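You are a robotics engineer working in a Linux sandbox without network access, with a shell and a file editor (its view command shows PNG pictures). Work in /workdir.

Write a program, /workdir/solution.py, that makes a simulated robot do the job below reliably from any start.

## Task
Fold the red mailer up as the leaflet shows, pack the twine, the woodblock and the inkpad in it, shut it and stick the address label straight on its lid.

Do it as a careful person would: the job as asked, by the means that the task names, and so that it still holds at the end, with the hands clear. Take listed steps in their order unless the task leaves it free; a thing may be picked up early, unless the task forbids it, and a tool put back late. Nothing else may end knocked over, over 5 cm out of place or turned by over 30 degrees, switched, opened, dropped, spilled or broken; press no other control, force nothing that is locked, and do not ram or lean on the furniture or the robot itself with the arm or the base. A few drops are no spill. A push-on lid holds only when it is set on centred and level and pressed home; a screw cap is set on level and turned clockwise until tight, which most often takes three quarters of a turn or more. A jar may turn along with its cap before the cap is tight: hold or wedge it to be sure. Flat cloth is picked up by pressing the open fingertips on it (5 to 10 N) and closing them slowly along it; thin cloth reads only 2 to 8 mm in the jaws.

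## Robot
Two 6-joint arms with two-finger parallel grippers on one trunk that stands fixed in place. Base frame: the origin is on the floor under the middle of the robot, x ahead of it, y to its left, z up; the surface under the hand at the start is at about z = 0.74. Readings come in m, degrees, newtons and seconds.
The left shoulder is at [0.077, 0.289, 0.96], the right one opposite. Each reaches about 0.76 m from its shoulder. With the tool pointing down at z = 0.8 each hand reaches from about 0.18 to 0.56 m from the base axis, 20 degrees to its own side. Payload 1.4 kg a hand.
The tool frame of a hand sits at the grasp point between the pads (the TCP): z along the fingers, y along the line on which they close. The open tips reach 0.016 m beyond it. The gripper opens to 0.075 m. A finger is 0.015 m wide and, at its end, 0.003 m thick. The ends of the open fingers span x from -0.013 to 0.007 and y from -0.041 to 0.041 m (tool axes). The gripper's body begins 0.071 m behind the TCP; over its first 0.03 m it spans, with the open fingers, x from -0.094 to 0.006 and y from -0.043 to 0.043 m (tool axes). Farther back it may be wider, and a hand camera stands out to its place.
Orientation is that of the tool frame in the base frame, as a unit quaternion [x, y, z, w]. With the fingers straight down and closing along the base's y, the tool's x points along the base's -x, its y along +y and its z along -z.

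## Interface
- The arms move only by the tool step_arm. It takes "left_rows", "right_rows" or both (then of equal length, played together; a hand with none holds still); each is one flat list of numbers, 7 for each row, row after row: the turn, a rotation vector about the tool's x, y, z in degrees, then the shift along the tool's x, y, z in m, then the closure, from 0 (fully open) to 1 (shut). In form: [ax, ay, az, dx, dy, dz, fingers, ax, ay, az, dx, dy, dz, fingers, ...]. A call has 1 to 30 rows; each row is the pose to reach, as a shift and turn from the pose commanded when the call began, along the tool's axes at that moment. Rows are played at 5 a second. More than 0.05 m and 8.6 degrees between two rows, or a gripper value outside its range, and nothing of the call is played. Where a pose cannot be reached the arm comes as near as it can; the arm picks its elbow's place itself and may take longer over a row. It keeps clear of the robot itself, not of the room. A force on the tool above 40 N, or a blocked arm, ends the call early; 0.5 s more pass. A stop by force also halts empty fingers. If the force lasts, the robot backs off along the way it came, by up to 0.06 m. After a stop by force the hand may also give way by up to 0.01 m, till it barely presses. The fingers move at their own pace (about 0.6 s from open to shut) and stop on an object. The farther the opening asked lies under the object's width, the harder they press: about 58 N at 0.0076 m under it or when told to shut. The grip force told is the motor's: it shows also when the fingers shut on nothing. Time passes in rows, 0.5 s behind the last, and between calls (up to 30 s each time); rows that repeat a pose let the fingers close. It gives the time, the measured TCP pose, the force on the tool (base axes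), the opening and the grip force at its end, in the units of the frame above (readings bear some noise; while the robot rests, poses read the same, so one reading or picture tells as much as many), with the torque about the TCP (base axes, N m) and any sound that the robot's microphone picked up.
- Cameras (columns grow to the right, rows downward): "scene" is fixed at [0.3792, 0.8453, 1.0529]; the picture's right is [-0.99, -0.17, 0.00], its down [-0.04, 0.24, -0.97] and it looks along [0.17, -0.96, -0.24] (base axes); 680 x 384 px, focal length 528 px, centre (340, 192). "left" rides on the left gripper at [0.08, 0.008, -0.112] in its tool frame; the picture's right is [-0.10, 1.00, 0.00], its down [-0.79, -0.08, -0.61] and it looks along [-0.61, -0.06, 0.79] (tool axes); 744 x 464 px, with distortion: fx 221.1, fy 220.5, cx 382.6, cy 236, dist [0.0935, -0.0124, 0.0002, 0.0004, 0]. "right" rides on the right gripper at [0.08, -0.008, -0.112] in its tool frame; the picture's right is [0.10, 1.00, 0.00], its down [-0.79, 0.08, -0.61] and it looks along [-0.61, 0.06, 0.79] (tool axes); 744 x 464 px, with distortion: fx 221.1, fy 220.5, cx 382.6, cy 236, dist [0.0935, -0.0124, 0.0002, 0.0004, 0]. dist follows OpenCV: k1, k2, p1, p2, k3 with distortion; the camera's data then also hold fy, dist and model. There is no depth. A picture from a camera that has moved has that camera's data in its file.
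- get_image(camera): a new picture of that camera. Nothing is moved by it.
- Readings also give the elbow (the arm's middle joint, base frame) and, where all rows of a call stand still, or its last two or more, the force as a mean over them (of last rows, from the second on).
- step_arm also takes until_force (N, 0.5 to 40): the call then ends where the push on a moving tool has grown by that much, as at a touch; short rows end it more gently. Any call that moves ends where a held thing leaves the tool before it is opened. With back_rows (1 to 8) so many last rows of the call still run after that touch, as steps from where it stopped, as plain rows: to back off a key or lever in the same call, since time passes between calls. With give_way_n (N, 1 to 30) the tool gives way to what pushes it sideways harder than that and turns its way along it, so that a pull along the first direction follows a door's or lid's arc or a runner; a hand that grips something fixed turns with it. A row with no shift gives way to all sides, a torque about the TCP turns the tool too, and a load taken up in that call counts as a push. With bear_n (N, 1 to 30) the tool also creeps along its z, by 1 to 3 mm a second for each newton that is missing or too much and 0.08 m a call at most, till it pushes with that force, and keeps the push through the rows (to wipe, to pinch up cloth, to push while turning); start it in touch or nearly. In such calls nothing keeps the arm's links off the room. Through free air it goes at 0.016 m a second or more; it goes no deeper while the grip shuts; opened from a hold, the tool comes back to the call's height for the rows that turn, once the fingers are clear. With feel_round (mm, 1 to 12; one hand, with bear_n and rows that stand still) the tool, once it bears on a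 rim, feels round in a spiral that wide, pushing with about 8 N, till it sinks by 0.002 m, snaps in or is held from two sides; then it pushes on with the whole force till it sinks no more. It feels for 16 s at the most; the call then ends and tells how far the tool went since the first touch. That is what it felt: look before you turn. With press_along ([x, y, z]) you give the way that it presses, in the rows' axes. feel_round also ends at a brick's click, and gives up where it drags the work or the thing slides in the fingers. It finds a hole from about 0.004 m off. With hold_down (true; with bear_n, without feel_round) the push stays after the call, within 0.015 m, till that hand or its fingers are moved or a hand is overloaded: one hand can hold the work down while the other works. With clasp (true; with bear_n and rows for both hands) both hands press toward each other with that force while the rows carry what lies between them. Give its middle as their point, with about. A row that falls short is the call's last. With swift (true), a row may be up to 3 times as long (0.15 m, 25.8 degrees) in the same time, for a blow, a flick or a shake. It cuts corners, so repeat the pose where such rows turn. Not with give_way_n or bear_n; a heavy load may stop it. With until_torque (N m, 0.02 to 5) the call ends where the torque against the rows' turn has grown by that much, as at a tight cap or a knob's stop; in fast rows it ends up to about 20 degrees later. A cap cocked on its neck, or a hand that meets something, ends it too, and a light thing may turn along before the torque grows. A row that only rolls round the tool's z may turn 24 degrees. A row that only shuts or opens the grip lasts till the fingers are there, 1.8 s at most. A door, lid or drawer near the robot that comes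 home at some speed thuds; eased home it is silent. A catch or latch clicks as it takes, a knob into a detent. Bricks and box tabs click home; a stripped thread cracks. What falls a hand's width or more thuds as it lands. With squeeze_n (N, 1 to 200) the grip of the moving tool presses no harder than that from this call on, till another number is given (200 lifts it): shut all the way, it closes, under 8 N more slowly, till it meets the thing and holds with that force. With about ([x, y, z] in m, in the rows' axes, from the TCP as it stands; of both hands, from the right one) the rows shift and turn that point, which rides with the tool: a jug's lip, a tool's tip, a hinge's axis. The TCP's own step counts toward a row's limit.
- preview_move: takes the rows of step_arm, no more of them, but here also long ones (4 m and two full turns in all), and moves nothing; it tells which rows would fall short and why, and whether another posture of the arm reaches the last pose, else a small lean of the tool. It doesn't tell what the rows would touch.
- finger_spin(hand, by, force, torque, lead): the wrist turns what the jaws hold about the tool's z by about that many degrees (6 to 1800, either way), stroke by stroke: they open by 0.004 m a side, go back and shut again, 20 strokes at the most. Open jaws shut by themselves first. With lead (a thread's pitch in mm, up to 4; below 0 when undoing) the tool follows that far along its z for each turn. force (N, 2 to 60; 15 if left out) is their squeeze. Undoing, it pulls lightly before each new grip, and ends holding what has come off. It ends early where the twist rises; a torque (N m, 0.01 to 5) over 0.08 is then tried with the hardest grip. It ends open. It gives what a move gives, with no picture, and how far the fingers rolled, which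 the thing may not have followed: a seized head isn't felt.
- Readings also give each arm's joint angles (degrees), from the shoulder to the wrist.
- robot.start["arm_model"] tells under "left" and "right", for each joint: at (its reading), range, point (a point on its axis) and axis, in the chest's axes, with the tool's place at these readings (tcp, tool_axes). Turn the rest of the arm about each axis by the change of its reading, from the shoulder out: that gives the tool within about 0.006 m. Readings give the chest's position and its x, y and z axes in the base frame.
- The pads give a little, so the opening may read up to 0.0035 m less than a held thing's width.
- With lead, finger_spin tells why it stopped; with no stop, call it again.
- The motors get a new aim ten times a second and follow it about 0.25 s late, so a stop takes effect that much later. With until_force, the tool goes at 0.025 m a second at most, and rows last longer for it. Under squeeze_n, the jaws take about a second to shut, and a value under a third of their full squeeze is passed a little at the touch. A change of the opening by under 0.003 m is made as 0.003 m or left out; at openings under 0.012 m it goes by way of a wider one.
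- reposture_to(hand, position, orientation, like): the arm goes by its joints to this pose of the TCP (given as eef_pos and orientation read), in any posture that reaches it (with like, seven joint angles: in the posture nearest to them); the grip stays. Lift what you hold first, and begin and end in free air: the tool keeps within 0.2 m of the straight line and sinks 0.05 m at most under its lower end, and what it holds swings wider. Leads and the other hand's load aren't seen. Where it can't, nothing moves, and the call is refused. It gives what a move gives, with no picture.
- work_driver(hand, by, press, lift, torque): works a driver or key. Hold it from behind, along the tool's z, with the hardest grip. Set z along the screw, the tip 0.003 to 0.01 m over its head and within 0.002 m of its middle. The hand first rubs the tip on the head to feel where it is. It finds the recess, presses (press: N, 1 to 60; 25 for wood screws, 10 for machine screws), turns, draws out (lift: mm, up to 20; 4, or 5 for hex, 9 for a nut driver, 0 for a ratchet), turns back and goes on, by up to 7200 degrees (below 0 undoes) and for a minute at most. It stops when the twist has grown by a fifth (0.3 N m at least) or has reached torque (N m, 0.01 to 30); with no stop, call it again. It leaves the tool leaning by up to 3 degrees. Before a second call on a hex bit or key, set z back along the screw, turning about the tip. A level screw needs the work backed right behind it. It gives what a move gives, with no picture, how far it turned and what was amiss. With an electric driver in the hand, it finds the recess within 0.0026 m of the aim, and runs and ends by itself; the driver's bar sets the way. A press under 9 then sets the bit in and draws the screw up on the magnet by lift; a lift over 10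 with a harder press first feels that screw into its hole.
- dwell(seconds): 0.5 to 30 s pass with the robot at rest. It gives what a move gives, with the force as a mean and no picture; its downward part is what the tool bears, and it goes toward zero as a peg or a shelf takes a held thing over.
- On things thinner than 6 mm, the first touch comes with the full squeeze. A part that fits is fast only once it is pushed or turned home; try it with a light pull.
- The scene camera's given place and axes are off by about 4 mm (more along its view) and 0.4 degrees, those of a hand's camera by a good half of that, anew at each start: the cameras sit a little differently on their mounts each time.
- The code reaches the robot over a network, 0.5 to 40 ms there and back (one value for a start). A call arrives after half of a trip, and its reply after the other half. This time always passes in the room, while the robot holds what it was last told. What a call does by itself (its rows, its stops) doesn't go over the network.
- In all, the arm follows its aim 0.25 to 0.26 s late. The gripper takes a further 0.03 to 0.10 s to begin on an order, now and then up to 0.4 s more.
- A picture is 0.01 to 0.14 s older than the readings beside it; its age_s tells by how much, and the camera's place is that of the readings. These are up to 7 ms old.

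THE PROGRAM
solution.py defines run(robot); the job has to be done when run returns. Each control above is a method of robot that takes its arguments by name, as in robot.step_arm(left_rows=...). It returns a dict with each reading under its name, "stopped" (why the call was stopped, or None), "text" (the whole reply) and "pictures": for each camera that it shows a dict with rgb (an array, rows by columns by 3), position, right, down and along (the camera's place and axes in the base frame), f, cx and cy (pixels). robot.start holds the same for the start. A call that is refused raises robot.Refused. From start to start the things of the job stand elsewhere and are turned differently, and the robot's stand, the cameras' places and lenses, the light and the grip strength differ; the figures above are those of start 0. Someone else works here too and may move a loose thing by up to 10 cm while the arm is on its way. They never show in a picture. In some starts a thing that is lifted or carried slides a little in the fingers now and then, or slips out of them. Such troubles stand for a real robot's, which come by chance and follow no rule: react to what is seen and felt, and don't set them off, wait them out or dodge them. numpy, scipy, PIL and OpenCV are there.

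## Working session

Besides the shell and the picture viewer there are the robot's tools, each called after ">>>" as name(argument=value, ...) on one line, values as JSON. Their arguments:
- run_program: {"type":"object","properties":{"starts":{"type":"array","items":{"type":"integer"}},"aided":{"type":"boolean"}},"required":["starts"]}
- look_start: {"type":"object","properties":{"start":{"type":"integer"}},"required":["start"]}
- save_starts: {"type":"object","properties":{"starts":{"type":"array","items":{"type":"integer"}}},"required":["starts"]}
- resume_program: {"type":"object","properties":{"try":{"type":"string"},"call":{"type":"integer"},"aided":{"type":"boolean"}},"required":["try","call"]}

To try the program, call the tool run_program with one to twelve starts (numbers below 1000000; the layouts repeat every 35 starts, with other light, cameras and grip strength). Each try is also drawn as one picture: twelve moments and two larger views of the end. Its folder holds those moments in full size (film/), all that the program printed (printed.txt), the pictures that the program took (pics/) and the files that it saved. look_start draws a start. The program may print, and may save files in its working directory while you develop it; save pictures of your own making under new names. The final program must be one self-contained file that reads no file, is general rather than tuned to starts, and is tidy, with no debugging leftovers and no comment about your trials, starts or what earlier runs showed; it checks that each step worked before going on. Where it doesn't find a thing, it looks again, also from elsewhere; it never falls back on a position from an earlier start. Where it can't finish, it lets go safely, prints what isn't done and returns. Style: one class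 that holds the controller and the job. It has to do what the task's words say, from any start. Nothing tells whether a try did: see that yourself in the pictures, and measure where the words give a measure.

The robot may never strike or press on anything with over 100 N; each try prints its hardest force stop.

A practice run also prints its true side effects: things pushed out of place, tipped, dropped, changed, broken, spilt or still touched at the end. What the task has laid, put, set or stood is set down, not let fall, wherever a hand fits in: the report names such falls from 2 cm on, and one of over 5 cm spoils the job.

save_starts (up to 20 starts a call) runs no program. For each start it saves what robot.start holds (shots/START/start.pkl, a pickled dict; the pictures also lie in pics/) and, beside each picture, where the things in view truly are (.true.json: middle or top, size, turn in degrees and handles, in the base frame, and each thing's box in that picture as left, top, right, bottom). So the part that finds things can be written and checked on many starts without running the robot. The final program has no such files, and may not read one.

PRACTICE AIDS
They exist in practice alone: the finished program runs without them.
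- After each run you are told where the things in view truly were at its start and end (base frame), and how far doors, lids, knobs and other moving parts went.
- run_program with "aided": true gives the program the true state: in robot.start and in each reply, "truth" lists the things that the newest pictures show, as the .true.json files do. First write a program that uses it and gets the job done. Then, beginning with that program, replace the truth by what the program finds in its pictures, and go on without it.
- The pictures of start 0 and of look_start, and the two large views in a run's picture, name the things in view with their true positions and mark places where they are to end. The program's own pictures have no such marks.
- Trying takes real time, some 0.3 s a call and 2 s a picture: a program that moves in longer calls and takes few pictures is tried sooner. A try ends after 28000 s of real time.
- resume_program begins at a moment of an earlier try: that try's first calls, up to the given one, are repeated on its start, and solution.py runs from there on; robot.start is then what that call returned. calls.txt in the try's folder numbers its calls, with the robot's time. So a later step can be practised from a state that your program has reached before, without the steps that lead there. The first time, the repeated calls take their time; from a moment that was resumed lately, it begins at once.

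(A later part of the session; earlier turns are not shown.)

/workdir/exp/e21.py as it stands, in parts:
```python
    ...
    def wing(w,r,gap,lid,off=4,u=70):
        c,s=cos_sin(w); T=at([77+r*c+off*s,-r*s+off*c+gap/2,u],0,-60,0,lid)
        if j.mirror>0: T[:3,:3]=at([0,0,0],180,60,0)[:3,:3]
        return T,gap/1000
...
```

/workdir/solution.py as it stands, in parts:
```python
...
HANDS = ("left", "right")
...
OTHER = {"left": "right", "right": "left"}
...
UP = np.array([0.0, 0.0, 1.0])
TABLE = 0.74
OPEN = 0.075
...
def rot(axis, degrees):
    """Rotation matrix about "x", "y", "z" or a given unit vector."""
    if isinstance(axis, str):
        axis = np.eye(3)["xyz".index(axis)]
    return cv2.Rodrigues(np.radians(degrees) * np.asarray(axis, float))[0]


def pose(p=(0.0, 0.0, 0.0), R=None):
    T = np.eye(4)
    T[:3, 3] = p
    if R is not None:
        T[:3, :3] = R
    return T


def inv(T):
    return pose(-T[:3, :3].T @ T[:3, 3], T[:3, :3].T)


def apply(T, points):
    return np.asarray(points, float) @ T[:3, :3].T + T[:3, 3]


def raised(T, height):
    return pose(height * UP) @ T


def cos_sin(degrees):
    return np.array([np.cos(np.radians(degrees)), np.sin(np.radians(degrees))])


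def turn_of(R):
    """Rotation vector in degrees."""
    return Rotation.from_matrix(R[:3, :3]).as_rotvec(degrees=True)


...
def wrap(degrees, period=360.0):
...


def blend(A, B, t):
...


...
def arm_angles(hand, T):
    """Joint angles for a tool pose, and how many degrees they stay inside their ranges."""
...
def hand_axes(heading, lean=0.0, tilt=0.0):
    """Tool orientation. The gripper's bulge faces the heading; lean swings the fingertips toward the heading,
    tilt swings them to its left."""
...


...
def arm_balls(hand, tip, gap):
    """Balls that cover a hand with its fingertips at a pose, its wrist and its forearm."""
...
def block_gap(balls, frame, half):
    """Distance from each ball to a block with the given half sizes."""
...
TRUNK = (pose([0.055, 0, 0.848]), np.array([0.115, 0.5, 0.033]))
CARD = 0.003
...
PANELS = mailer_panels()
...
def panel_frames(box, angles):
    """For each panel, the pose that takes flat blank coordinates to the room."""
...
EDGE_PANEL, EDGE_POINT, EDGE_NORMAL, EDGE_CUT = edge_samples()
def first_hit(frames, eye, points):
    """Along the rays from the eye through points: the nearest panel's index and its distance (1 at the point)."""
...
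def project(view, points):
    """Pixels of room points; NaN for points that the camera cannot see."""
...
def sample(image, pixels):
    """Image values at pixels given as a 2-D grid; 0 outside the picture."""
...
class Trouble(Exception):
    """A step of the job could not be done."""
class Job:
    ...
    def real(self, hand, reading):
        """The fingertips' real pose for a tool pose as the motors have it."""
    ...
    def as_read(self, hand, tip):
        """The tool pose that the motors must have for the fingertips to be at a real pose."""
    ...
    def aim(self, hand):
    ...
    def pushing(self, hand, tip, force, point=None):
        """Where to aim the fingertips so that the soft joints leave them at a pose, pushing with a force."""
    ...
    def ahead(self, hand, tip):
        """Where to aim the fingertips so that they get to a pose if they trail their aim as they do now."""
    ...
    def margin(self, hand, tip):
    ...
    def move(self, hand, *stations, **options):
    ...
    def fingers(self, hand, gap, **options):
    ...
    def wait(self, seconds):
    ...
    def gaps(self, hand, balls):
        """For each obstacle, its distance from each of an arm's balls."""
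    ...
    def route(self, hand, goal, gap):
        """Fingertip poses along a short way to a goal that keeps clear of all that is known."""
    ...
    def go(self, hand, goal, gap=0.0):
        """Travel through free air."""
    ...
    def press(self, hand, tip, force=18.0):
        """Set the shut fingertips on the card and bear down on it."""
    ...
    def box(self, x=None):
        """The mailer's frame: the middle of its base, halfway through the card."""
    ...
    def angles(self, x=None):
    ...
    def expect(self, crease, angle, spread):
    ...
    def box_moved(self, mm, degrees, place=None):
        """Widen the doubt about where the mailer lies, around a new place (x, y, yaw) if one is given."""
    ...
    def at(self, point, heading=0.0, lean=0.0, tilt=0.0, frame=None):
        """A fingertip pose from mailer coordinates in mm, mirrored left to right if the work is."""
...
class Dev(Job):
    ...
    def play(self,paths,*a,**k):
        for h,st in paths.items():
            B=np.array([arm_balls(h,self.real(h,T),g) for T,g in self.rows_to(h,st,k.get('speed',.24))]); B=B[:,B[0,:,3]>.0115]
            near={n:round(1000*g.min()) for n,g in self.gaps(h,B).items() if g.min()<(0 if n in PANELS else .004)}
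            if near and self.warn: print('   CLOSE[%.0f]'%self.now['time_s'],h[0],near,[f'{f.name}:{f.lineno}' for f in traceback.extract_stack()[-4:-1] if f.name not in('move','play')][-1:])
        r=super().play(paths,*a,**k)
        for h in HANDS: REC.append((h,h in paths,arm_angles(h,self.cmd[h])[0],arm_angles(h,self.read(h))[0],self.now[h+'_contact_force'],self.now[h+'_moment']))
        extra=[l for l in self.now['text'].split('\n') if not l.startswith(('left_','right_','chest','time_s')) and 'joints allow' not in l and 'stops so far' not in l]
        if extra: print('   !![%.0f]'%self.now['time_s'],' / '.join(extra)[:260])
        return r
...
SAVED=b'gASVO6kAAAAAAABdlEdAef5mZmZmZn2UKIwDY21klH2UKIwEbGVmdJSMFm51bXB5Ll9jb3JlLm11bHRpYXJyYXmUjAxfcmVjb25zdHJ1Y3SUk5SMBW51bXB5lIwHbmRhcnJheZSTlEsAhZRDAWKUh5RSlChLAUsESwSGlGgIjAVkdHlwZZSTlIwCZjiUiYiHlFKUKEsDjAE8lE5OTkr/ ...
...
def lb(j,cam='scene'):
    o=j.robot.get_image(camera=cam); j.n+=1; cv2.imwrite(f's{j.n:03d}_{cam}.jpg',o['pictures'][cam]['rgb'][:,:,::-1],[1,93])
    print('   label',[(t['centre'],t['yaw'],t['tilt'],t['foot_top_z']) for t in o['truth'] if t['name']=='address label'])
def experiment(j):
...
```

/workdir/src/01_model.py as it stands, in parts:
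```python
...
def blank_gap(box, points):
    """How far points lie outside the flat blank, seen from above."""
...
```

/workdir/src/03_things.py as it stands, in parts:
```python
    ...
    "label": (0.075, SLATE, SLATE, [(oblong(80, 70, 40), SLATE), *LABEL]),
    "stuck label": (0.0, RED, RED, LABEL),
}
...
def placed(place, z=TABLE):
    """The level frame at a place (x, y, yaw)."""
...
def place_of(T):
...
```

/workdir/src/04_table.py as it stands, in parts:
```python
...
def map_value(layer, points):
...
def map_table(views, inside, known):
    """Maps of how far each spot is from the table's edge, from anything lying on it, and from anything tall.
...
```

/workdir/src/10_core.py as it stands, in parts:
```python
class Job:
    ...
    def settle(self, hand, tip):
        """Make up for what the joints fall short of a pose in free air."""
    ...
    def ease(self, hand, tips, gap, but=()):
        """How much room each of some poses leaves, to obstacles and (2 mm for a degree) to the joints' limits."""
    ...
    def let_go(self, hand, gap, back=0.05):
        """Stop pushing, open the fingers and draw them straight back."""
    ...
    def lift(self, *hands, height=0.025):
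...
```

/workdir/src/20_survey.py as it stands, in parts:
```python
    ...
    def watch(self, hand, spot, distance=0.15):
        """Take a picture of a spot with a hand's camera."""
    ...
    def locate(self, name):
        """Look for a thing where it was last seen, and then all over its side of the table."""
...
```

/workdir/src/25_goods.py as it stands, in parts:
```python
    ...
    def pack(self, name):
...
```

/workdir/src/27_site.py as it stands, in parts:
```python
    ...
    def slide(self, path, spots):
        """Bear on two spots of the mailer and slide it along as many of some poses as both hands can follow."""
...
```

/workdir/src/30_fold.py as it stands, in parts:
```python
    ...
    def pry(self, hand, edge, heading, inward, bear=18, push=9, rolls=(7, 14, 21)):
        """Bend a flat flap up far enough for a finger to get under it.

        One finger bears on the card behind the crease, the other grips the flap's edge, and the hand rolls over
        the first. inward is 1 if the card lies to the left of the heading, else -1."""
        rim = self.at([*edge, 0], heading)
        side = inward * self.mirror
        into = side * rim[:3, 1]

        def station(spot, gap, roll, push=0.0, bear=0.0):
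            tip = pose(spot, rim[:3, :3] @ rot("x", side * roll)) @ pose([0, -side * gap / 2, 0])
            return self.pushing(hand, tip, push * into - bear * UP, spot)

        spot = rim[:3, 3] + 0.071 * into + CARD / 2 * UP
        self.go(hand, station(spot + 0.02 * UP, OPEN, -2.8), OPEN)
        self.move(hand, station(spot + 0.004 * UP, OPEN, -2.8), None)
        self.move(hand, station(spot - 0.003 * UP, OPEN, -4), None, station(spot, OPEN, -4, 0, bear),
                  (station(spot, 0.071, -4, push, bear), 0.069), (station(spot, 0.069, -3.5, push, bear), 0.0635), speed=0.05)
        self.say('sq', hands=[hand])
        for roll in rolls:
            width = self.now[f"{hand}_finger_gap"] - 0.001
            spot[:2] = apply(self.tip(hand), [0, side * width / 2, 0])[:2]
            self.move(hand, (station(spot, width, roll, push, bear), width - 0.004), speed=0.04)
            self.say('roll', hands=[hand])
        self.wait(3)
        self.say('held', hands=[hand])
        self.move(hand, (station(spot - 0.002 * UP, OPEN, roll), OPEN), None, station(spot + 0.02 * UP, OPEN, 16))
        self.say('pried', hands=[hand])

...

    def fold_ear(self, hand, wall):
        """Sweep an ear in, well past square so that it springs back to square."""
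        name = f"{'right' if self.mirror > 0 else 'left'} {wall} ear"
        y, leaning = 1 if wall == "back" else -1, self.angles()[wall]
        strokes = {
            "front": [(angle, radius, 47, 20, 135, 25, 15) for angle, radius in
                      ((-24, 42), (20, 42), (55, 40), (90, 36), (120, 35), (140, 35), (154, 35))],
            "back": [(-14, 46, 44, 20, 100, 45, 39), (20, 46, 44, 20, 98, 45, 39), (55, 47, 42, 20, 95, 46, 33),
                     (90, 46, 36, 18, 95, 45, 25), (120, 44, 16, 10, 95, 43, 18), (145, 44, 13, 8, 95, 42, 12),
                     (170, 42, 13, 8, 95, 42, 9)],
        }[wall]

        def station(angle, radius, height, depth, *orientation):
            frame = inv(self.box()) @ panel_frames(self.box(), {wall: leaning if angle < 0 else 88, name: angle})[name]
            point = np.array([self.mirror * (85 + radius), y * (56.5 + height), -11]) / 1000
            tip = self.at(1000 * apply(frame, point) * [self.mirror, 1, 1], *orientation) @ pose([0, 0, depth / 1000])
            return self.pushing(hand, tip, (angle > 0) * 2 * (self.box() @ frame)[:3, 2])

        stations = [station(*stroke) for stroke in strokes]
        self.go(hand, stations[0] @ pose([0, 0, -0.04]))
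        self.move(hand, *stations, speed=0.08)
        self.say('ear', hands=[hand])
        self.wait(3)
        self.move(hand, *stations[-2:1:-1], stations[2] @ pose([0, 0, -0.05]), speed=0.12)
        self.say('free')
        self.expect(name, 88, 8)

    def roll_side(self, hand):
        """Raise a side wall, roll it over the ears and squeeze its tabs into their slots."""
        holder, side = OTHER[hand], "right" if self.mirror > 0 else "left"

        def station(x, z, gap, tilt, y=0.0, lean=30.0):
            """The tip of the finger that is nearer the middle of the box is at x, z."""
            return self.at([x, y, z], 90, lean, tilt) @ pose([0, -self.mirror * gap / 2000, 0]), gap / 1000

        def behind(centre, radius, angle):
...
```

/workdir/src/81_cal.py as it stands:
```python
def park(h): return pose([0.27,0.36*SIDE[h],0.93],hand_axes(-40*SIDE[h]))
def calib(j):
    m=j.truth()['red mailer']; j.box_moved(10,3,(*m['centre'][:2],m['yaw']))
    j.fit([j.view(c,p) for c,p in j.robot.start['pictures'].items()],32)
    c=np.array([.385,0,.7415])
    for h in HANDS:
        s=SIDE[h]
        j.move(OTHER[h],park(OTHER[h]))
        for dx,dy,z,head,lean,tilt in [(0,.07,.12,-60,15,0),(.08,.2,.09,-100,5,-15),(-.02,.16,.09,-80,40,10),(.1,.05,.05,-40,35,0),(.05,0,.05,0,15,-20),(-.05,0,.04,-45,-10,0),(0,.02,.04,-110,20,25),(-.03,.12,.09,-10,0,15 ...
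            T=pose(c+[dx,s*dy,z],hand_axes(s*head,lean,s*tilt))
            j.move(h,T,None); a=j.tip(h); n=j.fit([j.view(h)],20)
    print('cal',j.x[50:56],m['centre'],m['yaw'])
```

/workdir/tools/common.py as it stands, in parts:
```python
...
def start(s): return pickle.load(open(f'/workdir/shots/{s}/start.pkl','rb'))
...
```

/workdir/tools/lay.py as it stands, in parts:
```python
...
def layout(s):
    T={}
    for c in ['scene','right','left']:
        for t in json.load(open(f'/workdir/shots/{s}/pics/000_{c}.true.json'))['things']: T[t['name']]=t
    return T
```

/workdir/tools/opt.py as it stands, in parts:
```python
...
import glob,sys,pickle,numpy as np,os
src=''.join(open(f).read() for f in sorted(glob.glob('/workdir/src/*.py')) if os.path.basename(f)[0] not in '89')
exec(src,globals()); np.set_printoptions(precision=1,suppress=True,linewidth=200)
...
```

```bash
cd /workdir && python3 - <<'EOF'
import re
s=open('src_old/30_fold.py').read()
s=s[:s.index('    def roll_side')]
s=re.sub(r" +self.say\('(sq|roll)'.*\n","",s)
s=re.sub(r"(self.say\(.*)\n",r"\1  # dev\n",s)
s=s.replace('''        self.move(hand, station(spot + 0.004 * UP, OPEN, -2.8), None)
''','''        self.move(hand, station(spot + 0.006 * UP, OPEN, -2.8), None)
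        self.settle(hand, station(spot + 0.006 * UP, OPEN, -2.8))
''')
s=s.replace('''    def fold_ear(''','''    def recheck(self, *scan, mm=3):
        """Look again with both hands' cameras, as the mailer may have shifted."""
        self.box_moved(mm, mm / 2)
        self.look(scan=scan)

    def hold_down(self, hand, *station):
        """Bear on the card hard enough for the other hand to work on it."""
        self.go(hand, raised(self.at(*station), 0.03))
        self.recheck()
        self.press(hand, self.at(*station), 22)

    def slip_under(self, hand, x, edge, tilt):
        """Slide the lower of the slightly open fingers under a raised edge. Gives that finger's offset."""
        way = np.sign(edge)
        lower = pose([0, -0.008 * way, 0])
        outside = self.at([x, edge + 12 * way, 3.5], 0, 0, -way * tilt) @ lower
        self.move(hand, (outside, 0.016), None)
        self.settle(hand, outside)
        self.move(hand, pose(self.way([0, -0.023 * way, 0])) @ self.aim(hand), speed=0.05)
        self.say('under', hands=[hand])  # dev
        return lower

    def lift_front(self, x, angle):
        lower = self.slip_under(RIGHT, x, -114, 45)
        self.move(RIGHT, *[self.behind(-1, x, a, radius, 45, off) @ lower for a, radius, off in
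                           ((25, 45, 5), (45, 45, 0), (angle, 45, 0), (45, 53, 3), (26, 72, 3))], speed=0.09)
        self.say('lifted')  # dev

    def loosen_front(self):
        """Bend the front wall up a little while the other hand still has the flat lid to bear on."""
        for _ in range(4):
            self.go(RIGHT, self.at([30, -100, 60], 0, 0, 15), OPEN)
            self.hold_down(LEFT, [20, 135, 2], 0, 0, -30)
            self.recheck(mm=1.5)
            self.pry(RIGHT, (30, -114), 0, 1)
            self.go(RIGHT, self.at([30, -130, 30], 0, 0, 45), 0.016)
            self.expect("front", 9, 4)
            self.recheck()
            self.lift_front(30, 58)
            self.lift(LEFT)
            self.recheck(("front", 0, 40))
            if self.angles()["front"] > 17:
                return
        raise Trouble("the front wall would not come up")

    def raise_back(self):
        """Lift the lid by its tuck flap, then push the back wall well past square so that it stays up."""
        for _ in range(4):
            self.go(LEFT, self.at([0, 245, 60]), OPEN)
            self.hold_down(RIGHT, [-10, -46, 2], 0, 0, 40)
            self.expect("front", 12, 6)
            self.recheck(mm=1.5)
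            self.pry(LEFT, (-35, 275), 0, -1)
            self.go(LEFT, self.at([0, 291, 30], 0, 0, -48), 0.016)
            self.expect("tuck", 9, 4)
            self.recheck()
            lower = self.slip_under(LEFT, 0, 274, 48)
            self.move(LEFT, self.behind(1, 0, 10, 201, 48) @ lower, self.behind(1, 0, 22, 199, 48) @ lower, speed=0.1)
            self.move(LEFT, (self.behind(1, 0, 23, 199, 48), 0), None, None)
            self.say('grip', hands=[LEFT])  # dev
            self.expect("tuck", 0, 4)
            if self.now["left_finger_gap"] > 0.001:
                break
            self.lift(RIGHT)
        else:
            raise Trouble("the lid would not come up")
        radius = np.linalg.norm(1000 * apply(inv(self.box()), self.tip(LEFT)[:3, 3]) - [0, 56.5, 0])
        self.move(LEFT, *[self.pushing(LEFT, self.behind(1, 0, angle, radius, tilt) @ pose(R=rot("y", (45 - angle) / 3.5)),
                                       self.way([0, *4 * cos_sin(angle)]))
                          for angle, tilt in ((45, 40), (65, 28), (85, 18), (100, 10))], speed=0.1)
        self.wait(2)
        self.say('up')  # dev
        self.move(LEFT, self.tip(LEFT), (None, 0.04), None, self.behind(1, 0, 70, radius, 30),
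                  self.behind(1, 0, 45, radius + 40, 45), speed=0.12)
        self.expect("lid", 1, 3)
        self.expect("back", 48, 6)
        self.recheck(("back", 10, 65))
        self.move(LEFT, (self.behind(1, 0, 25, 220, 45), 0), self.at([0, 110, 12], 0, 0, -45), self.at([0, 80, 15], 0, 0, -45),
                  *[self.behind(1, 0, *station) for station in ((85, 45, 40), (110, 48, 30), (125, 48, 15), (145, 48, 15))],
                  speed=0.1)
        self.move(LEFT, self.pushing(LEFT, self.behind(1, 0, 146, 48, 15), self.way([0, -11, -15])), speed=0.05)
        self.wait(4)
        self.say('held', hands=[LEFT])  # dev
        self.move(LEFT, self.behind(1, 0, 110, 50, 25), self.behind(1, 0, 55, 75, 40), speed=0.1)
        self.lift(RIGHT)
        self.expect("back", 78, 5)
        self.expect("lid", 0, 3)
        self.expect("front", 11, 4)
        self.recheck(("back", 45, 90))

    def raise_front(self):
        for _ in range(3):
            self.go(RIGHT, self.at([-22, -135, 14], 0, 0, 44))
            self.hold_down(LEFT, [-45, 12, 2], 0, 25, 0)
            self.recheck(mm=1.5)
            if self.angles()["front"] < 35:
                self.lift_front(-22, 75)
            self.move(RIGHT, (self.at([-22, -122, 12], 0, 0, 42), 0), None, self.at([-22, -100, 12], 0, 0, 42),
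                      *[self.behind(-1, -22, *station) for station in
                        ((45, 44, 42, 6), (70, 45, 42), (95, 47, 36), (115, 48, 32), (135, 48, 32))], speed=0.08)
            self.move(RIGHT, self.pushing(RIGHT, self.behind(-1, -22, 150, 48, 32), self.way([0, 12, -20])), speed=0.05)
            self.wait(4)
            self.say('held', hands=[RIGHT])  # dev
            self.move(RIGHT, self.behind(-1, -22, 110, 50, 32), self.behind(-1, -22, 60, 60, 32), speed=0.1)
            self.lift(LEFT)
            self.expect("front", 84, 4)
            self.recheck(("front", 5, 95))
            if self.angles()["front"] > 70:
                return
        raise Trouble("the front wall would not stay up")

    def grip_card(self, hand, where, gap, back):
        """Close the fingers on a panel. where: gives the fingertips' pose from the present estimate."""
        for _ in range(3):
            self.go(hand, where() @ pose([0, 0, -back]), gap)
            self.recheck()
            self.move(hand, where() @ pose([0, 0, -0.8 * back]), where(), speed=0.1)
            self.fingers(hand, 0)
            self.say('grip', hands=[hand])  # dev
            if self.now[f"{hand}_finger_gap"] > 0.001:
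                return
            self.let_go(hand, gap, back)
        raise Trouble(f"the {hand} hand could not get hold of the mailer")

    def grip_front(self, hand):
        def where():
            c, s = cos_sin(self.angles()["front"])
            return self.at([-50, -56.5 - 35 * c, 25 * s], 0, 27, -2)

        self.grip_card(hand, where, 0.034, 0.052)

    def shift(self, hand, place, held):
        """Slide the mailer to a place by a panel that a hand holds at a given pose."""
        first, last = self.box(), placed(place, TABLE + CARD / 2)
        self.move(hand, *[blend(first, last, t) @ inv(first) @ held for t in np.linspace(0, 1, 9)], None, speed=0.1)
        self.box_moved(6, 4, place)

    def stand_by(self, hand):
        """Put a hand where its camera sees its side of the mailer."""
        self.go(hand, self.at([150, -20, 110], 135, 25, 15))

    def fold_ears(self):
        """Turn the mailer to face the robot and fold the ears of each side while the other hand holds the front."""
        self.park(RIGHT)
        for hand, self.mirror in ((RIGHT, 1), (LEFT, -1)):
            holder = OTHER[hand]
            self.grip_front(holder)
            if holder == LEFT:
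                self.shift(holder, self.side_site, self.at([-50, -56.5, 25], 0, 27))
            self.move(holder, self.pushing(holder, self.at([-50, -56.5, 23], 0, 27), -9 * UP), None)
            self.expect("front", 89, 3)
            self.expect("back", 73, 5)
            self.stand_by(hand)
            self.recheck(mm=6)
            for _ in range(3):
                walls = [wall for wall in ("back", "front") if self.angles()[f"{hand} {wall} ear"] < 50]
                for wall in walls:
                    self.fold_ear(hand, wall)
                if walls:
                    self.stand_by(hand)
                    self.expect("back", 72, 5)
                    self.recheck(*[(f"{hand} {wall} ear", 0, 100) for wall in walls])
            if holder == LEFT:
                self.let_go(holder, 0.03)
                self.park(holder)

''')
s+='''    def roll_side(self, hand, square=None):
        """Raise a side wall and roll it over the ears. square: sets the back wall upright before the last turn."""
        holder = OTHER[hand]

        def station(x, z, gap, tilt, y=0.0, lean=30.0):
            """The tip of the finger that is nearer the middle of the box is at x, z."""
            return self.at([x, y, z], 90, lean, tilt) @ pose([0, -self.mirror * gap / 2000, 0]), gap / 1000

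        def behind(centre, radius, angle):
            return np.add(centre, radius * cos_sin(angle) + 3 * cos_sin(angle - 90))

        self.go(hand, *station(228, 14, 0, 45, -25, 10))
        level, edge = self.aim(holder), self.at([-88, 0, 0])[:3, 3]
        self.move(holder, pose(edge, rot(self.way([0, 1, 0]), -8 * self.mirror)) @ pose(-edge) @ self.tip(holder), None)
        self.say('tipped')  # dev
        self.move(hand, station(222, 8, 0, 45, -25, 10), station(198, 8, 0, 45, -25, 10),
                  station(*behind((88, 0), 108, 18), 0, 45, -25, 10), speed=0.1)
        self.move(holder, level, None)
        self.say('under', hands=[hand])  # dev
        self.move(hand, *[station(*behind((88, 0), 106, angle), gap, tilt, y, lean) for angle, gap, tilt, y, lean in
                          ((35, 0, 45, -25, 15), (55, 10, 45, -20, 25), (75, 30, 40, -10, 30), (90, 45, 35, 0, 30))], speed=0.1)
        self.move(hand, *[station(*behind((88, 58), 49, angle), gap, tilt) for angle, gap, tilt in
                          ((112, 50, 30), (135, 54, 25), (158, 56, 20), (180, 56, 14))], speed=0.08)
        self.say('r180', hands=[hand])  # dev
        if square:
            square()
        for angle, tilt in ((195, 7), (210, 1), (228, -1), (246, -1)):
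            x, z = behind((81.5, 58), 43, angle)
            self.move(hand, station(x, z, 90 - x, tilt), speed=0.05)
        self.say('r246', hands=[hand])  # dev
        for part in ("outer", "top", "inner", "front ear", "back ear"):
            self.expect(f"{hand} {part}", 90, 1)

    def seat(self, hand):
        """Squeeze a rolled wall lightly and stroke it down, so that its tabs drop into their slots. True at a click."""
        self.move(hand, (self.at([85, 0, 18], 90, 30), 0.0075), None, None, speed=0.04)
        heard = self.now["text"]
        self.say('squeezed', hands=[hand])  # dev
        self.move(hand, self.at([85, 0, 6], 90, 30), None, speed=0.04)
        self.say('stroked', hands=[hand])  # dev
        return "click" in heard + self.now["text"]

    def hold_side(self, hand):
        hold = self.at([85, 0, 22], 90, 30)
        self.move(hand, (None, 0.014), None, hold, speed=0.06)
        self.fingers(hand, 0)
        self.move(hand, self.pushing(hand, hold, -8 * UP), None)

    def on_lid(self, back, lid, tilt=0):
        """Fingertips across the lid and its flat wing."""
        return self.at([58, 0, 66], 180, 60, -tilt, self.lid(back, lid))

    def grip_lid(self, hand):
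        def where():
            back = self.angles()["back"]
            return self.on_lid(back, self.angles()["lid"], max(0.3 * (86 - back), 0))

        self.grip_card(hand, where, 0.055, 0.085)

    def roll_sides(self):
        def set_back(back, lid):
            self.mirror = -1
            self.move(LEFT, self.pushing(LEFT, self.on_lid(back, lid), -6 * UP), None, speed=0.08)
            self.mirror = 1
            self.expect("back", back, 3)
            self.expect("lid", lid, 3)

        self.mirror = -1
        self.grip_lid(LEFT)
        set_back(86, -3)
        self.let_go(RIGHT, 0.03)
        self.expect("front", 85, 3)
        self.stand_by(RIGHT)
        self.recheck()
        self.roll_side(RIGHT, lambda: set_back(91, 0))
        seated = {RIGHT: self.seat(RIGHT)}
        self.hold_side(RIGHT)
        self.let_go(LEFT, 0.06, 0.085)
        self.mirror = -1
        self.expect("back", 85, 2)
        self.expect("lid", 1, 3)
        self.stand_by(LEFT)
        self.recheck()
        self.roll_side(LEFT)
        seated[LEFT] = self.seat(LEFT)
        self.hold_side(LEFT)
        for hand, self.mirror in ((RIGHT, 1), (LEFT, -1)) * 3:
            if not seated[hand]:
                self.move(hand, (self.at([85, 0, 20], 90, 30), 0.014), None)
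                seated[hand] = self.seat(hand)
                self.hold_side(hand)
        self.note('seated', seated)  # dev
        for hand in HANDS:
            self.let_go(hand, 0.025, 0.07)
        self.recheck()
'''
open('src/30_fold.py','w').write(s)
EOF
cat > src/50_shut.py <<'EOF'

    # ------------------------------------------------------------------ shutting

    def at_wing(self, angle, radius, gap, lid, off=4, along=70):
        """Fingertips behind a wing of the lid that is folded by an angle, and their gap."""
        c, s = cos_sin(angle)
        tip = self.at([77 + radius * c + off * s, -radius * s + off * c + gap / 2, along], 0, -60, 0, lid)
        if self.mirror > 0:
            tip[:3, :3] = self.at([0, 0, 0], 180, 60)[:3, :3]
        return tip, gap / 1000

    def at_tuck(self, angle, radius, lid, off=4):
        c, s = cos_sin(angle)
        point = self.at([0, -radius * s + off * c, 110 + radius * c + off * s], frame=lid)[:3, 3]
        return pose(point, self.at([0, 0, 0], 180, 25, -20)[:3, :3])

    def fold_wings(self):
        """Fold the left wing flat and hold the lid by it, then lower the lid until the box keeps the right wing in."""
        self.mirror = 1
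        self.park(LEFT)
        self.grip_lid(RIGHT)
        self.things = {"label": self.things["label"]}
        x = 0.42 + np.clip(0.075 - map_value(self.map["edge"], (0.42, 0)), 0, 0.02)
        self.shift(RIGHT, (x, 0, -105), self.on_lid(86, 3))
        self.move(RIGHT, self.pushing(RIGHT, self.on_lid(88, 8), -4 * UP), None)
        self.expect("back", 88, 2)
        self.expect("lid", 8, 3)
        self.mirror = -1
        self.go(LEFT, *self.at_wing(0, 36, 0, self.lid(88, 8), 22))
        self.look(*HANDS, "scene")
        lid = self.lid(self.angles()["back"], self.angles()["lid"])
        self.move(LEFT, *[self.at_wing(*station, lid) for station in
                          ((0, 36, 0), (30, 36, 20), (60, 36, 45), (90, 34, 54), (115, 31, 44), (140, 28, 30))], speed=0.08)
        pinch = self.at([55, 0, 74], 0, -60, 0, np.eye(4))
        self.move(LEFT, (lid @ pinch, 0.012), None, speed=0.05)
        self.fingers(LEFT, 0)
        self.say('pinch', hands=[LEFT])  # dev
        self.expect("left wing", 173, 3)
        self.mirror = 1
        self.let_go(RIGHT, 0.04, 0.09)
        self.move(LEFT, self.pushing(LEFT, lid @ pinch, -4 * UP))
        self.move(RIGHT, self.at_wing(0, 62, 0, lid, 24, 90), self.at_wing(0, 36, 0, lid, 20),
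                  *[self.at_wing(angle, radius, 0, lid) for angle, radius in ((0, 36), (30, 36), (60, 34), (85, 30), (102, 28))],
                  speed=0.08)
        self.say('wing', hands=[RIGHT])  # dev
        lids = [self.lid(90, angle) for angle in (20, 32, 44, 55)]
        self.play({LEFT: [self.pushing(LEFT, lid @ pinch, -4 * UP) for lid in lids],
                   RIGHT: [self.at_wing(102, 28, 0, lid) for lid in lids]}, speed=0.06)
        self.say('lowered', hands=HANDS)  # dev
        self.move(RIGHT, self.tip(RIGHT) @ pose([0, 0, -0.04]))
        self.expect("back", 90, 2)
        self.expect("lid", 54, 4)
        self.expect("right wing", 89, 2)
        self.go(RIGHT, self.at_tuck(0, 36, lids[-1], 22))
        self.recheck(("right wing", 40, 90), mm=4)

    def tuck_in(self):
        """Fold the tuck flap, lead it in behind the front wall and press the lid down."""
        lid = self.lid(self.angles()["back"], self.angles()["lid"])
        grip = inv(lid) @ self.tip(LEFT)
        self.note('grip', 1000 * grip[:3, 3], turn_of(inv(pose(R=hand_axes(180, -60))) @ grip))  # dev

        def held():
            return self.tip(LEFT) @ inv(grip)

        for part in (((0, 39), (25, 39), (50, 38)), ((75, 36), (98, 33), (114, 32))):
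            pushes = [(angle, radius, lid[:3, :3] @ [0, *cos_sin(angle)]) for angle, radius in part]
            self.play({LEFT: [self.pushing(LEFT, self.pushing(LEFT, lid @ grip, -4 * UP), 4 * way,
                                           self.at_tuck(angle, 35, lid)[:3, 3]) for angle, _, way in pushes],
                       RIGHT: [self.pushing(RIGHT, self.at_tuck(angle, radius, held()), -6 * way)
                               for angle, radius, way in pushes]}, speed=0.06)
        for _ in range(2):
            self.move(RIGHT, self.ahead(RIGHT, self.at_tuck(114, 32, held())))
        self.say('tuck', hands=HANDS)  # dev
        for angle in (9, 6, 5):
            lower = held() @ pose(R=rot("x", angle))
            self.play({LEFT: [lower @ inv(held()) @ self.aim(LEFT)],
                       RIGHT: [self.ahead(RIGHT, self.at_tuck(114, 32, lower))]}, speed=0.04)
            self.say('lower')  # dev
        self.move(RIGHT, *[pose(self.way([0, -0.025, z])) @ self.tip(RIGHT) for z in (0.015, 0.05)])
        self.expect("lid", 72, 3)
        self.expect("tuck", 100, 4)
        self.go(RIGHT, self.at([86, -10, 120], 180, 25))
        self.recheck(mm=6)
        wall = self.at([86, -10, 60], 180, 25)
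        self.press(RIGHT, wall, 15)
        self.move(LEFT, (self.tip(LEFT), 0.012), None, self.tip(LEFT) @ pose([0, 0, -0.06]), speed=0.06)
        self.say('out')  # dev

        def on_top(angle, off=0):
            return pose(self.at([20, 2 + off, 92], frame=self.lid(90, angle))[:3, 3], wall[:3, :3])

        self.move(RIGHT, raised(wall, 0.09), on_top(55, 20))
        self.move(RIGHT, on_top(72), on_top(80), on_top(90), self.pushing(RIGHT, on_top(91), -4 * UP), speed=0.05)
        self.wait(4)
        self.say('pressed', hands=[RIGHT])  # dev
        self.move(RIGHT, on_top(90, 60), speed=0.08)
        for crease, angle, spread in (("lid", 90, 3), ("tuck", 90, 1), ("left wing", 98, 1), ("front", 89, 1)):
            self.expect(crease, angle, spread)
        self.recheck(("lid", 45, 93))

    # ------------------------------------------------------------------ labelling

    def on_label(self, label, y, z, heading, lean, tilt):
        """Fingertips at a point of the label's middle line, pointing along it."""
        return self.at([0, y, z], heading, lean, tilt if heading == 0 else -tilt, label)

    def label_spot(self, box):
        return box @ pose([0.018, 0, 0.0585])

    def plan_label(self):
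        """The hand's pose for taking the label, and a place of the mailer at which that grip can lay it on."""
        label, here = placed(self.things["label"], TABLE + 0.075), place_of(self.box())
        places = [here] + [np.array([x, 0.0, yaw]) for yaw in (-95, -80, -65, -50) for x in (0.44, 0.47)]
        best = -np.inf, None, None
        for heading in (0, 180):
            for lean in range(-60, 41, 10):
                tilts = (45, 38, 30, 22)
                taking = np.min([self.ease(RIGHT, [self.on_label(label, y, z, heading, lean, tilt) for tilt in tilts],
                                           0.03, ("feeder", "arm")) for y, z in ((-32, -3), (-50, 5))], axis=0)
                laying = [min(0.002 * self.margin(RIGHT, tip), block_gap(arm_balls(RIGHT, tip, 0), *TRUNK).min())
                          for tip in (self.on_label(self.label_spot(placed(place)), -40, 6, heading, lean, 40)
                                      for place in places)]
                for tilt, room in zip(tilts, taking):
                    for place, other_room in zip(places, laying):
                        merit = (min(room, other_room, 0.024) - 0.0003 * (45 - tilt) - 0.00012 * abs(lean)
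                                 - 0.006 * (place is not here) - 0.00002 * abs(place[2] - here[2]))
                        if merit > best[0]:
                            best = merit, (heading, lean, tilt), place
        self.note('label plan', best)  # dev
        return best[1:]

    def take_label(self, grip):
        """Pinch the label's free end and peel it off the feeder. Gives the label's frame at the pinch, in the hand."""
        lower = pose([0, 0.008 if grip[0] == 0 else -0.008, 0])
        for _ in range(4):
            label = placed(self.things["label"], TABLE + 0.075)
            self.go(RIGHT, self.on_label(label, -56, 14, *grip), 0.03)
            likeness, place = find_thing(self.view(RIGHT), "label", self.things["label"], 0.03)
            self.seen("label", likeness, place)  # dev
            if likeness < 0.55 or abs(wrap(place[2] - self.things["label"][2])) > 10:
                self.locate("label")
                continue
            label = placed(place, TABLE + 0.075)
            self.move(RIGHT, self.on_label(label, -48, -2, *grip) @ lower, speed=0.06)
            self.settle(RIGHT, self.on_label(label, -48, -2, *grip) @ lower)
            self.move(RIGHT, pose(0.015 * label[:3, 1]) @ self.aim(RIGHT), speed=0.05)
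            self.settle(RIGHT, self.on_label(label, -33, -2, *grip) @ lower)
            self.move(RIGHT, (raised(self.aim(RIGHT) @ inv(lower), 0.005), 0), None, None, None, speed=0.05)
            self.say('pinched', hands=[RIGHT])  # dev
            pinched = inv(label) @ self.tip(RIGHT)
            self.note('pinch', 1000 * pinched[:3, 3])  # dev
            self.move(RIGHT, *[self.on_label(label, y, z, *grip) for y, z in ((-22, 15), (-8, 35), (10, 60), (10, 105))],
                      speed=0.04)
            if find_thing(self.view(RIGHT), "label", place, 0.012)[0] < 0.6:
                return pinched
        raise Trouble("the label would not come off its feeder")

    def stick_label(self):
        self.mirror = 1
        self.park(LEFT)
        self.locate("label")
        grip, place = self.plan_label()
        for _ in range(4):
            if abs(wrap(place_of(self.box())[2] - place[2])) > 5:
                self.slide([blend(self.box(), placed(place, TABLE + CARD / 2), t) for t in np.linspace(0.2, 1, 5)],
                           [(x, y, 60) for x in (-85, 85) for y in (-35, 0, 35)])
        self.park(LEFT)
        pinched = self.take_label(grip)

        def laying(y, z):
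            return self.label_spot(self.box()) @ pose([pinched[0, 3], y / 1000, z / 1000],
                                                      rot("x", 42 - grip[2]) @ pinched[:3, :3])

        self.move(RIGHT, *[raised(tip, max(TABLE + 0.16 - tip[2, 3], 0)) for tip in self.route(RIGHT, laying(0, 102), 0)])
        self.recheck()
        self.move(RIGHT, laying(0, 72), speed=0.1)
        self.settle(RIGHT, laying(0, 72))
        trim = self.aim(RIGHT) @ inv(self.tip(RIGHT))
        self.move(RIGHT, *[trim @ laying(y, z) for y, z in ((-2, 52), (-12, 36), (-20, 20), (-24, 9))], None, speed=0.04)
        self.say('laid', hands=[RIGHT])  # dev
        lower = pose([0, 0.008 if grip[0] == 0 else -0.008, 0])
        self.move(RIGHT, (trim @ laying(-24, 8) @ lower, 0.016), None, None, trim @ laying(-54, 8) @ lower,
                  laying(-58, 50), speed=0.05)
        self.recheck()
        for _ in range(2):
            likeness, place = find_thing(self.watch(LEFT, self.label_spot(self.box())[:3, 3], 0.1), "stuck label",
                                         self.box()[:3, 3], 0.06, TABLE + 0.06)
            self.seen("label", likeness, place)  # dev
            self.park(LEFT)
            if likeness > 0.6:
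                break
        else:
            raise Trouble("the label is not on the lid")
        stuck = placed(place, TABLE + 0.0595)
        turn = self.at([0, 0, 0], 180, 10)[:3, :3]
        dabs = [pose(apply(stuck, [x, y, 0]), turn) for y in (0, 0.027, -0.027) for x in (0, 0.018, -0.018)]
        self.go(RIGHT, raised(dabs[0], 0.015))
        self.move(RIGHT, *[tip for dab in dabs for tip in
                           (raised(dab, 0.012), self.pushing(RIGHT, dab, -4 * UP), None, None, raised(dab, 0.012))])
        self.say('dabbed')  # dev
        self.lift(RIGHT)
        if abs(wrap(place[2] - place_of(self.box())[2], 180)) > 8:
            raise Trouble("the label is stuck on askew")
EOF
cat > src/70_work.py <<'EOF'

    # ------------------------------------------------------------------ the job

    def steps(self):
        return [("find the things", self.survey),
                ("lay the blank ready", self.lay_ready),
                ("loosen the front wall", self.loosen_front),
                ("raise the back wall", self.raise_back),
                ("raise the front wall", self.raise_front),
                ("fold the ears in", self.fold_ears),
                ("roll the side walls", self.roll_sides),
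                *[(f"pack the {name}", lambda name=name: self.pack(name)) for name in GOODS],
                ("fold the wings", self.fold_wings),
                ("shut the lid", self.tuck_in),
                ("stick the label on", self.stick_label)]

    def clear_hands(self):
        for hand in HANDS:
            try:
                self.let_go(hand, max(self.now[f"{hand}_finger_gap"] + 0.01, 0.02), 0.03)
                self.park(hand)
            except (Trouble, self.robot.Refused) as trouble:
                print(f"The {hand} hand stays where it is: {trouble}.")

    def work(self):
        steps = self.steps()
        for index, (_, step) in enumerate(steps):
            try:
                step()
            except (Trouble, self.robot.Refused) as trouble:
                print(f"Stopped, as {trouble}. Not done: {', '.join(name for name, _ in steps[index:])}.")
                break
        self.clear_hands()

EOF
cat > src/90_main.py <<'EOF'

def run(robot):
    Job(robot).work()
EOF
rm src/81_cal.py
cat > src/80_dev.py <<'EOF'
import pickle, base64, time, traceback, sys, io, zlib
np.set_printoptions(precision=0, suppress=True, linewidth=220, formatter={'float':lambda v:'%.0f'%v})
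TRUE_NAME={'front':'front wall','back':'back wall','lid':'lid','tuck':'tuck flap'}
for _s in ('left','right'):
    TRUE_NAME.update({f'{_s} {a}':f'{_s} {b}' for a,b in {'front ear':'front ear','back ear':'back ear','outer':'outer wall','top':'wall top','inner':'inner wall','wing':'lid wing'}.items()})
SHORT={n:(n if ' ' not in n else n[0].upper()+n.split(' ',1)[1].replace('front ear','fe').replace('back ear','be')) for n in TRUE_NAME}
def draw_model(view, frames, sc=1):
    im=np.ascontiguousarray(view['rgb'].clip(0,255).astype(np.uint8)[:,:,::-1])
    if sc!=1: im=cv2.resize(im,None,fx=sc,fy=sc,interpolation=cv2.INTER_CUBIC)
    P=np.array([apply(frames[n],p) for n,p in zip(EDGE_PANEL,EDGE_POINT)])
    vis=first_hit(frames,view['pose'][:3,3],P)[1]>0.97
    for u in project(view,P[vis]):
        if np.isfinite(u).all() and abs(u).max()<3000: cv2.circle(im,tuple((((u+.5)*sc-.5)*16).astype(int)),12,(255,255,0),-1,cv2.LINE_AA,4)
    return im
def where(n=2): return '<'.join(f.name for f in traceback.extract_stack()[::-1] if f.name not in ('where','move','play','step_arm','call','look','recheck','<lambda>','fingers','go'))[:22]
class Tap:
    def __init__(s,robot,j): s.r=robot; s.j=j; s.start=robot.start; s.Refused=robot.Refused
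    def __getattr__(s,name):
        def call(**k):
            o=getattr(s.r,name)(**k); j=s.j
            if name!='get_image': j.T={}
            j.T.update({t['name']:t for t in o.get('truth',[])}); j.TT.update(j.T)
            if name!='get_image':
                extra=[l for l in o['text'].split('\n') if not l.startswith(('left_','right_','chest','time_s')) and 'joints allow' not in l and 'so far' not in l and 'mean' not in l]
                if extra: print('   !![%.0f]'%o['time_s'],' / '.join(extra).replace('the commanded pose is now the measured one','').replace('approached as far as the arm can','').replace('(the readings are from after the stop)','')[:200],where())
            return o
        return call
class Dev(Job):
    warn=False; n=0; stage=0; lastb=None
    def true_angles(self): return {n:self.T['red mailer '+t]['now'] for n,t in TRUE_NAME.items() if 'red mailer '+t in self.T}
    def note(self,*a): print('[%.0f]'%self.now['time_s'],*a)
    def seen(self,name,like,place):
        t=self.TT.get('address label' if name=='label' else name)
        e='' if not t else 'err %s %.0f z%.0f tilt%s'%(1000*(place[:2]-t['centre'][:2]),wrap(place[2]-t['yaw'],{'twine':1,'inkpad':90,'woodblock':180}.get(name,360)),1000*t['centre'][2],t['tilt'])
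        self.note(' seen',name,'%.2f'%like,1000*place[:2],e)
    def view(self,camera,picture=None):
        v=super().view(camera,picture); self.n+=1; v['n']=self.n
        VIEWS.append({k:a for k,a in v.items() if k not in('rgb','straight')}|{'jpg':cv2.imencode('.jpg',v['rgb'][:,:,::-1].clip(0,255).astype(np.uint8),[1,95])[1],'t':self.now['time_s']})
        return v
    def look(self,*c,scan=()):
        x0,c0=self.x.copy(),self.cov.copy()
        V=super().look(*c,scan=scan); m=self.T.get('red mailer'); A=self.true_angles(); e=self.angles()
        LOOKS.append(dict(n=[v['n'] for v in V],x0=x0,cov0=c0,x=self.x.copy(),scan=scan,T=dict(self.T),t=self.now['time_s'],where=where()))
        d=m and (place_of(self.box())-[*m['centre'][:2],m['yaw']])*[1000,1000,1]
        bad=' '.join('%s %.0f/%.0f'%(SHORT[n],e[n],a) for n,a in A.items() if abs(e[n]-a)>8 and 'top' not in n and 'inner' not in n or n in [s[0] for s in scan])
        if bad or m and (max(abs(d[:2]))>3 or abs(wrap(d[2]))>2): self.note(' look#%d'%V[0]['n'],where(),'err',d,bad)
        return V
    def show_map(self,V):
        O=np.array([sample(v['rgb'],project(v,MAP)) for v in V]); M=self.map
        im=np.take_along_axis(O,((O[...,0]-O[...,2])/(O.sum(-1)+30)*O[...,0]+.05*O[...,0]).argmax(0)[None,...,None],0)[0].clip(0,255).astype(np.uint8)[:,:,::-1].copy()
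        im[abs(M['edge'])<.003]=255,0,0; im[abs(M['low']-.005)<.003]=0,160,0; im[abs(M['tall']+.005)<.003]=255,0,255
        cv2.imwrite('map.jpg',im.transpose(1,0,2)[::-1,::-1])
    def say(self,tag,hands=()):
        ang=self.true_angles(); m=self.T.get('red mailer')
        new={n:a for n,a in ang.items() if abs(a-SHOWN.get(n,0))>1.4}; SHOWN.update(new)
        hs=''.join(' |%s %s F%s g%.1f/%.0f'%(h[0],1000*(inv(self.box())@self.tip(h))[:3,3],np.array(self.now[h+'_contact_force'])@self.box()[:3,:3],1000*self.now[h+'_finger_gap'],self.now[h+'_grip_force']) for h in hands)
        b=m and np.array([1000*m['centre'][0],1000*m['centre'][1],m['yaw'],m['tilt']]); nb=m and (self.lastb is None or abs(b-self.lastb).max()>2.5)
        if nb: self.lastb=b
        self.note(tag+':',' '.join('%s %.0f'%(SHORT[n],a) for n,a in new.items()),'|box %s'%b if nb else '',hs)
    def rows_to(self,h,st,sp):
        try: return super().rows_to(h,st,sp)
        except Trouble:
            T=[x[0] if isinstance(x,tuple) else x for x in st]; T=[arm_angles(h,self.as_read(h,t)) for t in T if t is not None]
            self.note('REACH',h,*min(T,key=lambda e:e[1]),where()); raise
    def save(self,tag):
        d={k:v for k,v in self.__dict__.items() if k not in('robot','now')}
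        self.now=self.robot.dwell(seconds=0.5)
        pickle.dump((self.now['time_s'],d),open(f'ck_{tag}.pkl','wb'))
    def load(self):
        t=self.now['time_s']; tt,d=min(pickle.loads(zlib.decompress(base64.b64decode(SAVED))),key=lambda e:abs(e[0]-t))
        self.__dict__.update(d)
    def chain(self,stop=99):
        for i,(name,step) in enumerate(self.steps()):
            if self.stage<=i<stop:
                self.note('=====',i,name,'real %.0f'%(time.time()-T0)); step(); self.stage=i+1; self.save('%02d'%(i+1))
        if stop==99: self.clear_hands(); self.note('DONE')
def run(robot):
    global T0
    j=Dev(robot); T0=time.time(); j.robot=Tap(robot,j); j.T={t['name']:t for t in robot.start.get('truth',[])}; j.TT=dict(j.T)
    if robot.start['time_s']>0.5: j.load()
    try: experiment(j)
    except Exception as e: j.note('EXC',repr(e),[f'{f.name}: {f.line[:60]}' for f in traceback.extract_tb(e.__traceback__)[1:] if f.name not in ('move','play','rows_to','chain','<dictcomp>')][-3:])
    for c in (*HANDS,'scene'): cv2.imwrite(f'end_{c}.jpg',draw_model(j.view(c),panel_frames(j.box(),j.angles())))
    SHOWN.clear(); j.say('END real %.0f'%(time.time()-T0))
    m=j.TT.get('red mailer')
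    if m: print('  rel',*['%s %s %.0f t%d'%(n[:3],1000*apply(inv(placed([*m['centre'][:2],m['yaw']])),j.TT[n]['centre']),wrap(j.TT[n]['yaw']-m['yaw']),j.TT[n]['tilt']) for n in (*GOODS,'address label') if n in j.TT])
    pickle.dump((VIEWS,LOOKS),open('looks.pkl','wb'))
    sys.stdout=_out; open('log.txt','w').write(_log.getvalue())
SHOWN={};VIEWS=[];LOOKS=[]
_out=sys.stdout;_log=sys.stdout=io.StringIO()
EOF
cat > build.py <<'EOF'
#!/usr/bin/env python3
"""build.py exp/x.py [checkpoint.pkl ...]  -> dev solution.py ;  build.py final -> final solution.py"""
import sys,glob,pickle,base64,os,zlib
final=sys.argv[1]=='final'
fs=[f for f in sorted(glob.glob('/workdir/src/*.py')) if not os.path.basename(f).startswith('8' if final else '9')]
s=''.join(open(f).read() for f in fs)
if final: s=''.join(l for l in s.splitlines(True) if not l.rstrip().endswith('# dev'))
else:
    cks=[pickle.load(open(f,'rb')) for f in sys.argv[2:]]
    s+='\nSAVED=%r\n'%base64.b64encode(zlib.compress(pickle.dumps(cks)))+open(sys.argv[1]).read()
    for f,(t,_) in zip(sys.argv[2:],cks):
        L=[l.split() for l in open(os.path.dirname(f)+'/calls.txt')]
        print('resume',os.path.dirname(f),[l[0] for l in L if len(l)>3 and l[3]=='dwell' and abs(float(l[1])-t)<.16])
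compile(s,'s','exec'); open('/workdir/solution.py','w').write(s)
EOF
echo 'def experiment(j): j.chain()' > exp/all.py
cat > tools/dry.py <<'EOF'
"""Kinematic dry run of the chain on saved layouts: dry.py first_stage last_stage layouts..."""
import sys,pickle,numpy as np,glob,os,traceback,time,re
sys.path.insert(0,'/workdir'); from tools.lay import layout
src=''.join(open(f).read() for f in sorted(glob.glob('/workdir/src/*.py')) if os.path.basename(f)[0]!='9'); open('/tmp/drysrc%d.py'%os.getpid(),'w').write(src)
exec(compile(src,'/tmp/drysrc%d.py'%os.getpid(),'exec'),globals()); sys.stdout=_out; cv2.setNumThreads(1)
ALL=pickle.load(open('/tmp/all.pkl','rb')); V=os.environ.get('V')
class R:
    def __init__(s,n): s.start=pickle.load(open(f'/workdir/shots/{n}/start.pkl','rb')); s.t=0
    def step_arm(s,**k):
        s.t+=len(k.get('left_rows') or k.get('right_rows'))/35+.5; return s.dwell(0)
    def dwell(s,seconds): s.t+=seconds; return dict(s.start,time_s=s.t,text='click',**{h+'_finger_gap':max(.002,j.gap[h]) for h in HANDS})
class D(Dev):
    def read(s,h): return s.cmd[h] if hasattr(s,'cmd') else Job.read(s,h)
    def say(s,*a,**k): pass
    seen=save=say
    def note(s,*a):
        if V or a[0] in ('site','aside','label plan','REACH'): Dev.note(s,*a)
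    def view(s,*a): return None
    def look(s,*c,scan=()):
        if scan and scan[0]==('front',0,40): s.expect('front',27,1)
        return [None]
    def holds(s,n): return True
    def put_down(s,n,tip,h): Dev.put_down(s,n,tip,h); s.things[n][:2]=tip[:2,3]
    def play(s,paths,speed=.24,**k):
        if V:
          for h,st in paths.items():
            rows=s.rows_to(h,st,speed); B=np.array([arm_balls(h,s.real(h,T),g) for T,g in rows]); B=B[:,B[0,:,3]>.0135]
            near={n:round(1000*g.min()) for n,g in s.gaps(h,B).items() if g.min()<(-.006 if n in PANELS else .002)}
            m=min(arm_angles(h,T)[1] for T,g in rows)
            if near or m<6: print('   CLOSE[%.0f]'%s.now['time_s'],h[0],near,'m%.0f'%m,where())
        return Job.play(s,paths,speed,**k)
def find_thing(v,name,c,half,level=0):
    if name=='stuck label': return 1,place_of(j.label_spot(j.box()))
    return (0 if half<.02 else 1),j.things[name].copy()
a,b=map(int,sys.argv[1:3])
for n in map(int,sys.argv[3:]):
    print('## layout',n); j=D(R(n)); T=layout(n); pl=lambda k:np.array([*T[k]['centre'][:2],T[k]['yaw']])
    j.things={k:pl(k) for k in GOODS}|{'label':pl('address label')}; j.box_moved(1,1,pl('red mailer'))
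    feeder = placed(j.things["label"], TABLE + 0.0375) @ pose([0, 0.031, 0]); j.blocks["feeder"] = feeder, np.array([0.06, 0.072, 0.038])
    known = (blank_gap(j.box(), MAP) < 0.02) | (np.linalg.norm(MAP - feeder[:3, 3], axis=-1) < 0.15)
    for k in GOODS: known |= np.linalg.norm(MAP[..., :2] - j.things[k][:2], axis=-1) < 0.05
    x=j.x; j.x=ALL[n][1]; views=[Job.view(j,c,p) for c,p in j.robot.start['pictures'].items()]; j.x=x
    j.map=map_table(views,np.array([j.box()[:2, 3], *(j.things[k][:2] for k in GOODS)]), known); j.park(*HANDS)
    try:
        for i,(name,step) in enumerate(j.steps()):
            if a<=i<=b:
                t0=time.time(); step()
                if V: print('== done',i,name,'cpu %.0f sim %.0f'%(time.time()-t0,j.robot.t))
    except Exception as e: print('EXC',name,repr(e),[f'{f.name}: {f.line[:80]}' for f in traceback.extract_tb(e.__traceback__)[1:] if f.name not in ('move','play','rows_to','<dictcomp>')][-3:])
EOF
nproc; V=1 python3 tools/dry.py 1 99 25
```

```text
2Traceback (most recent call last):
  File "/workdir/tools/dry.py", line 5, in <module>
    exec(compile(src,'/tmp/drysrc%d.py'%os.getpid(),'exec'),globals()); sys.stdout=_out; cv2.setNumThreads(1)
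         ~~~~~~~^^^^^^^^^^^^^^^^^^^^^^^^^^^^^^^^^^^^^^^^^^^
  File "/tmp/drysrc6048.py", line 1462
    self, hand, wall):
                    ^
SyntaxError: unmatched ')'
```

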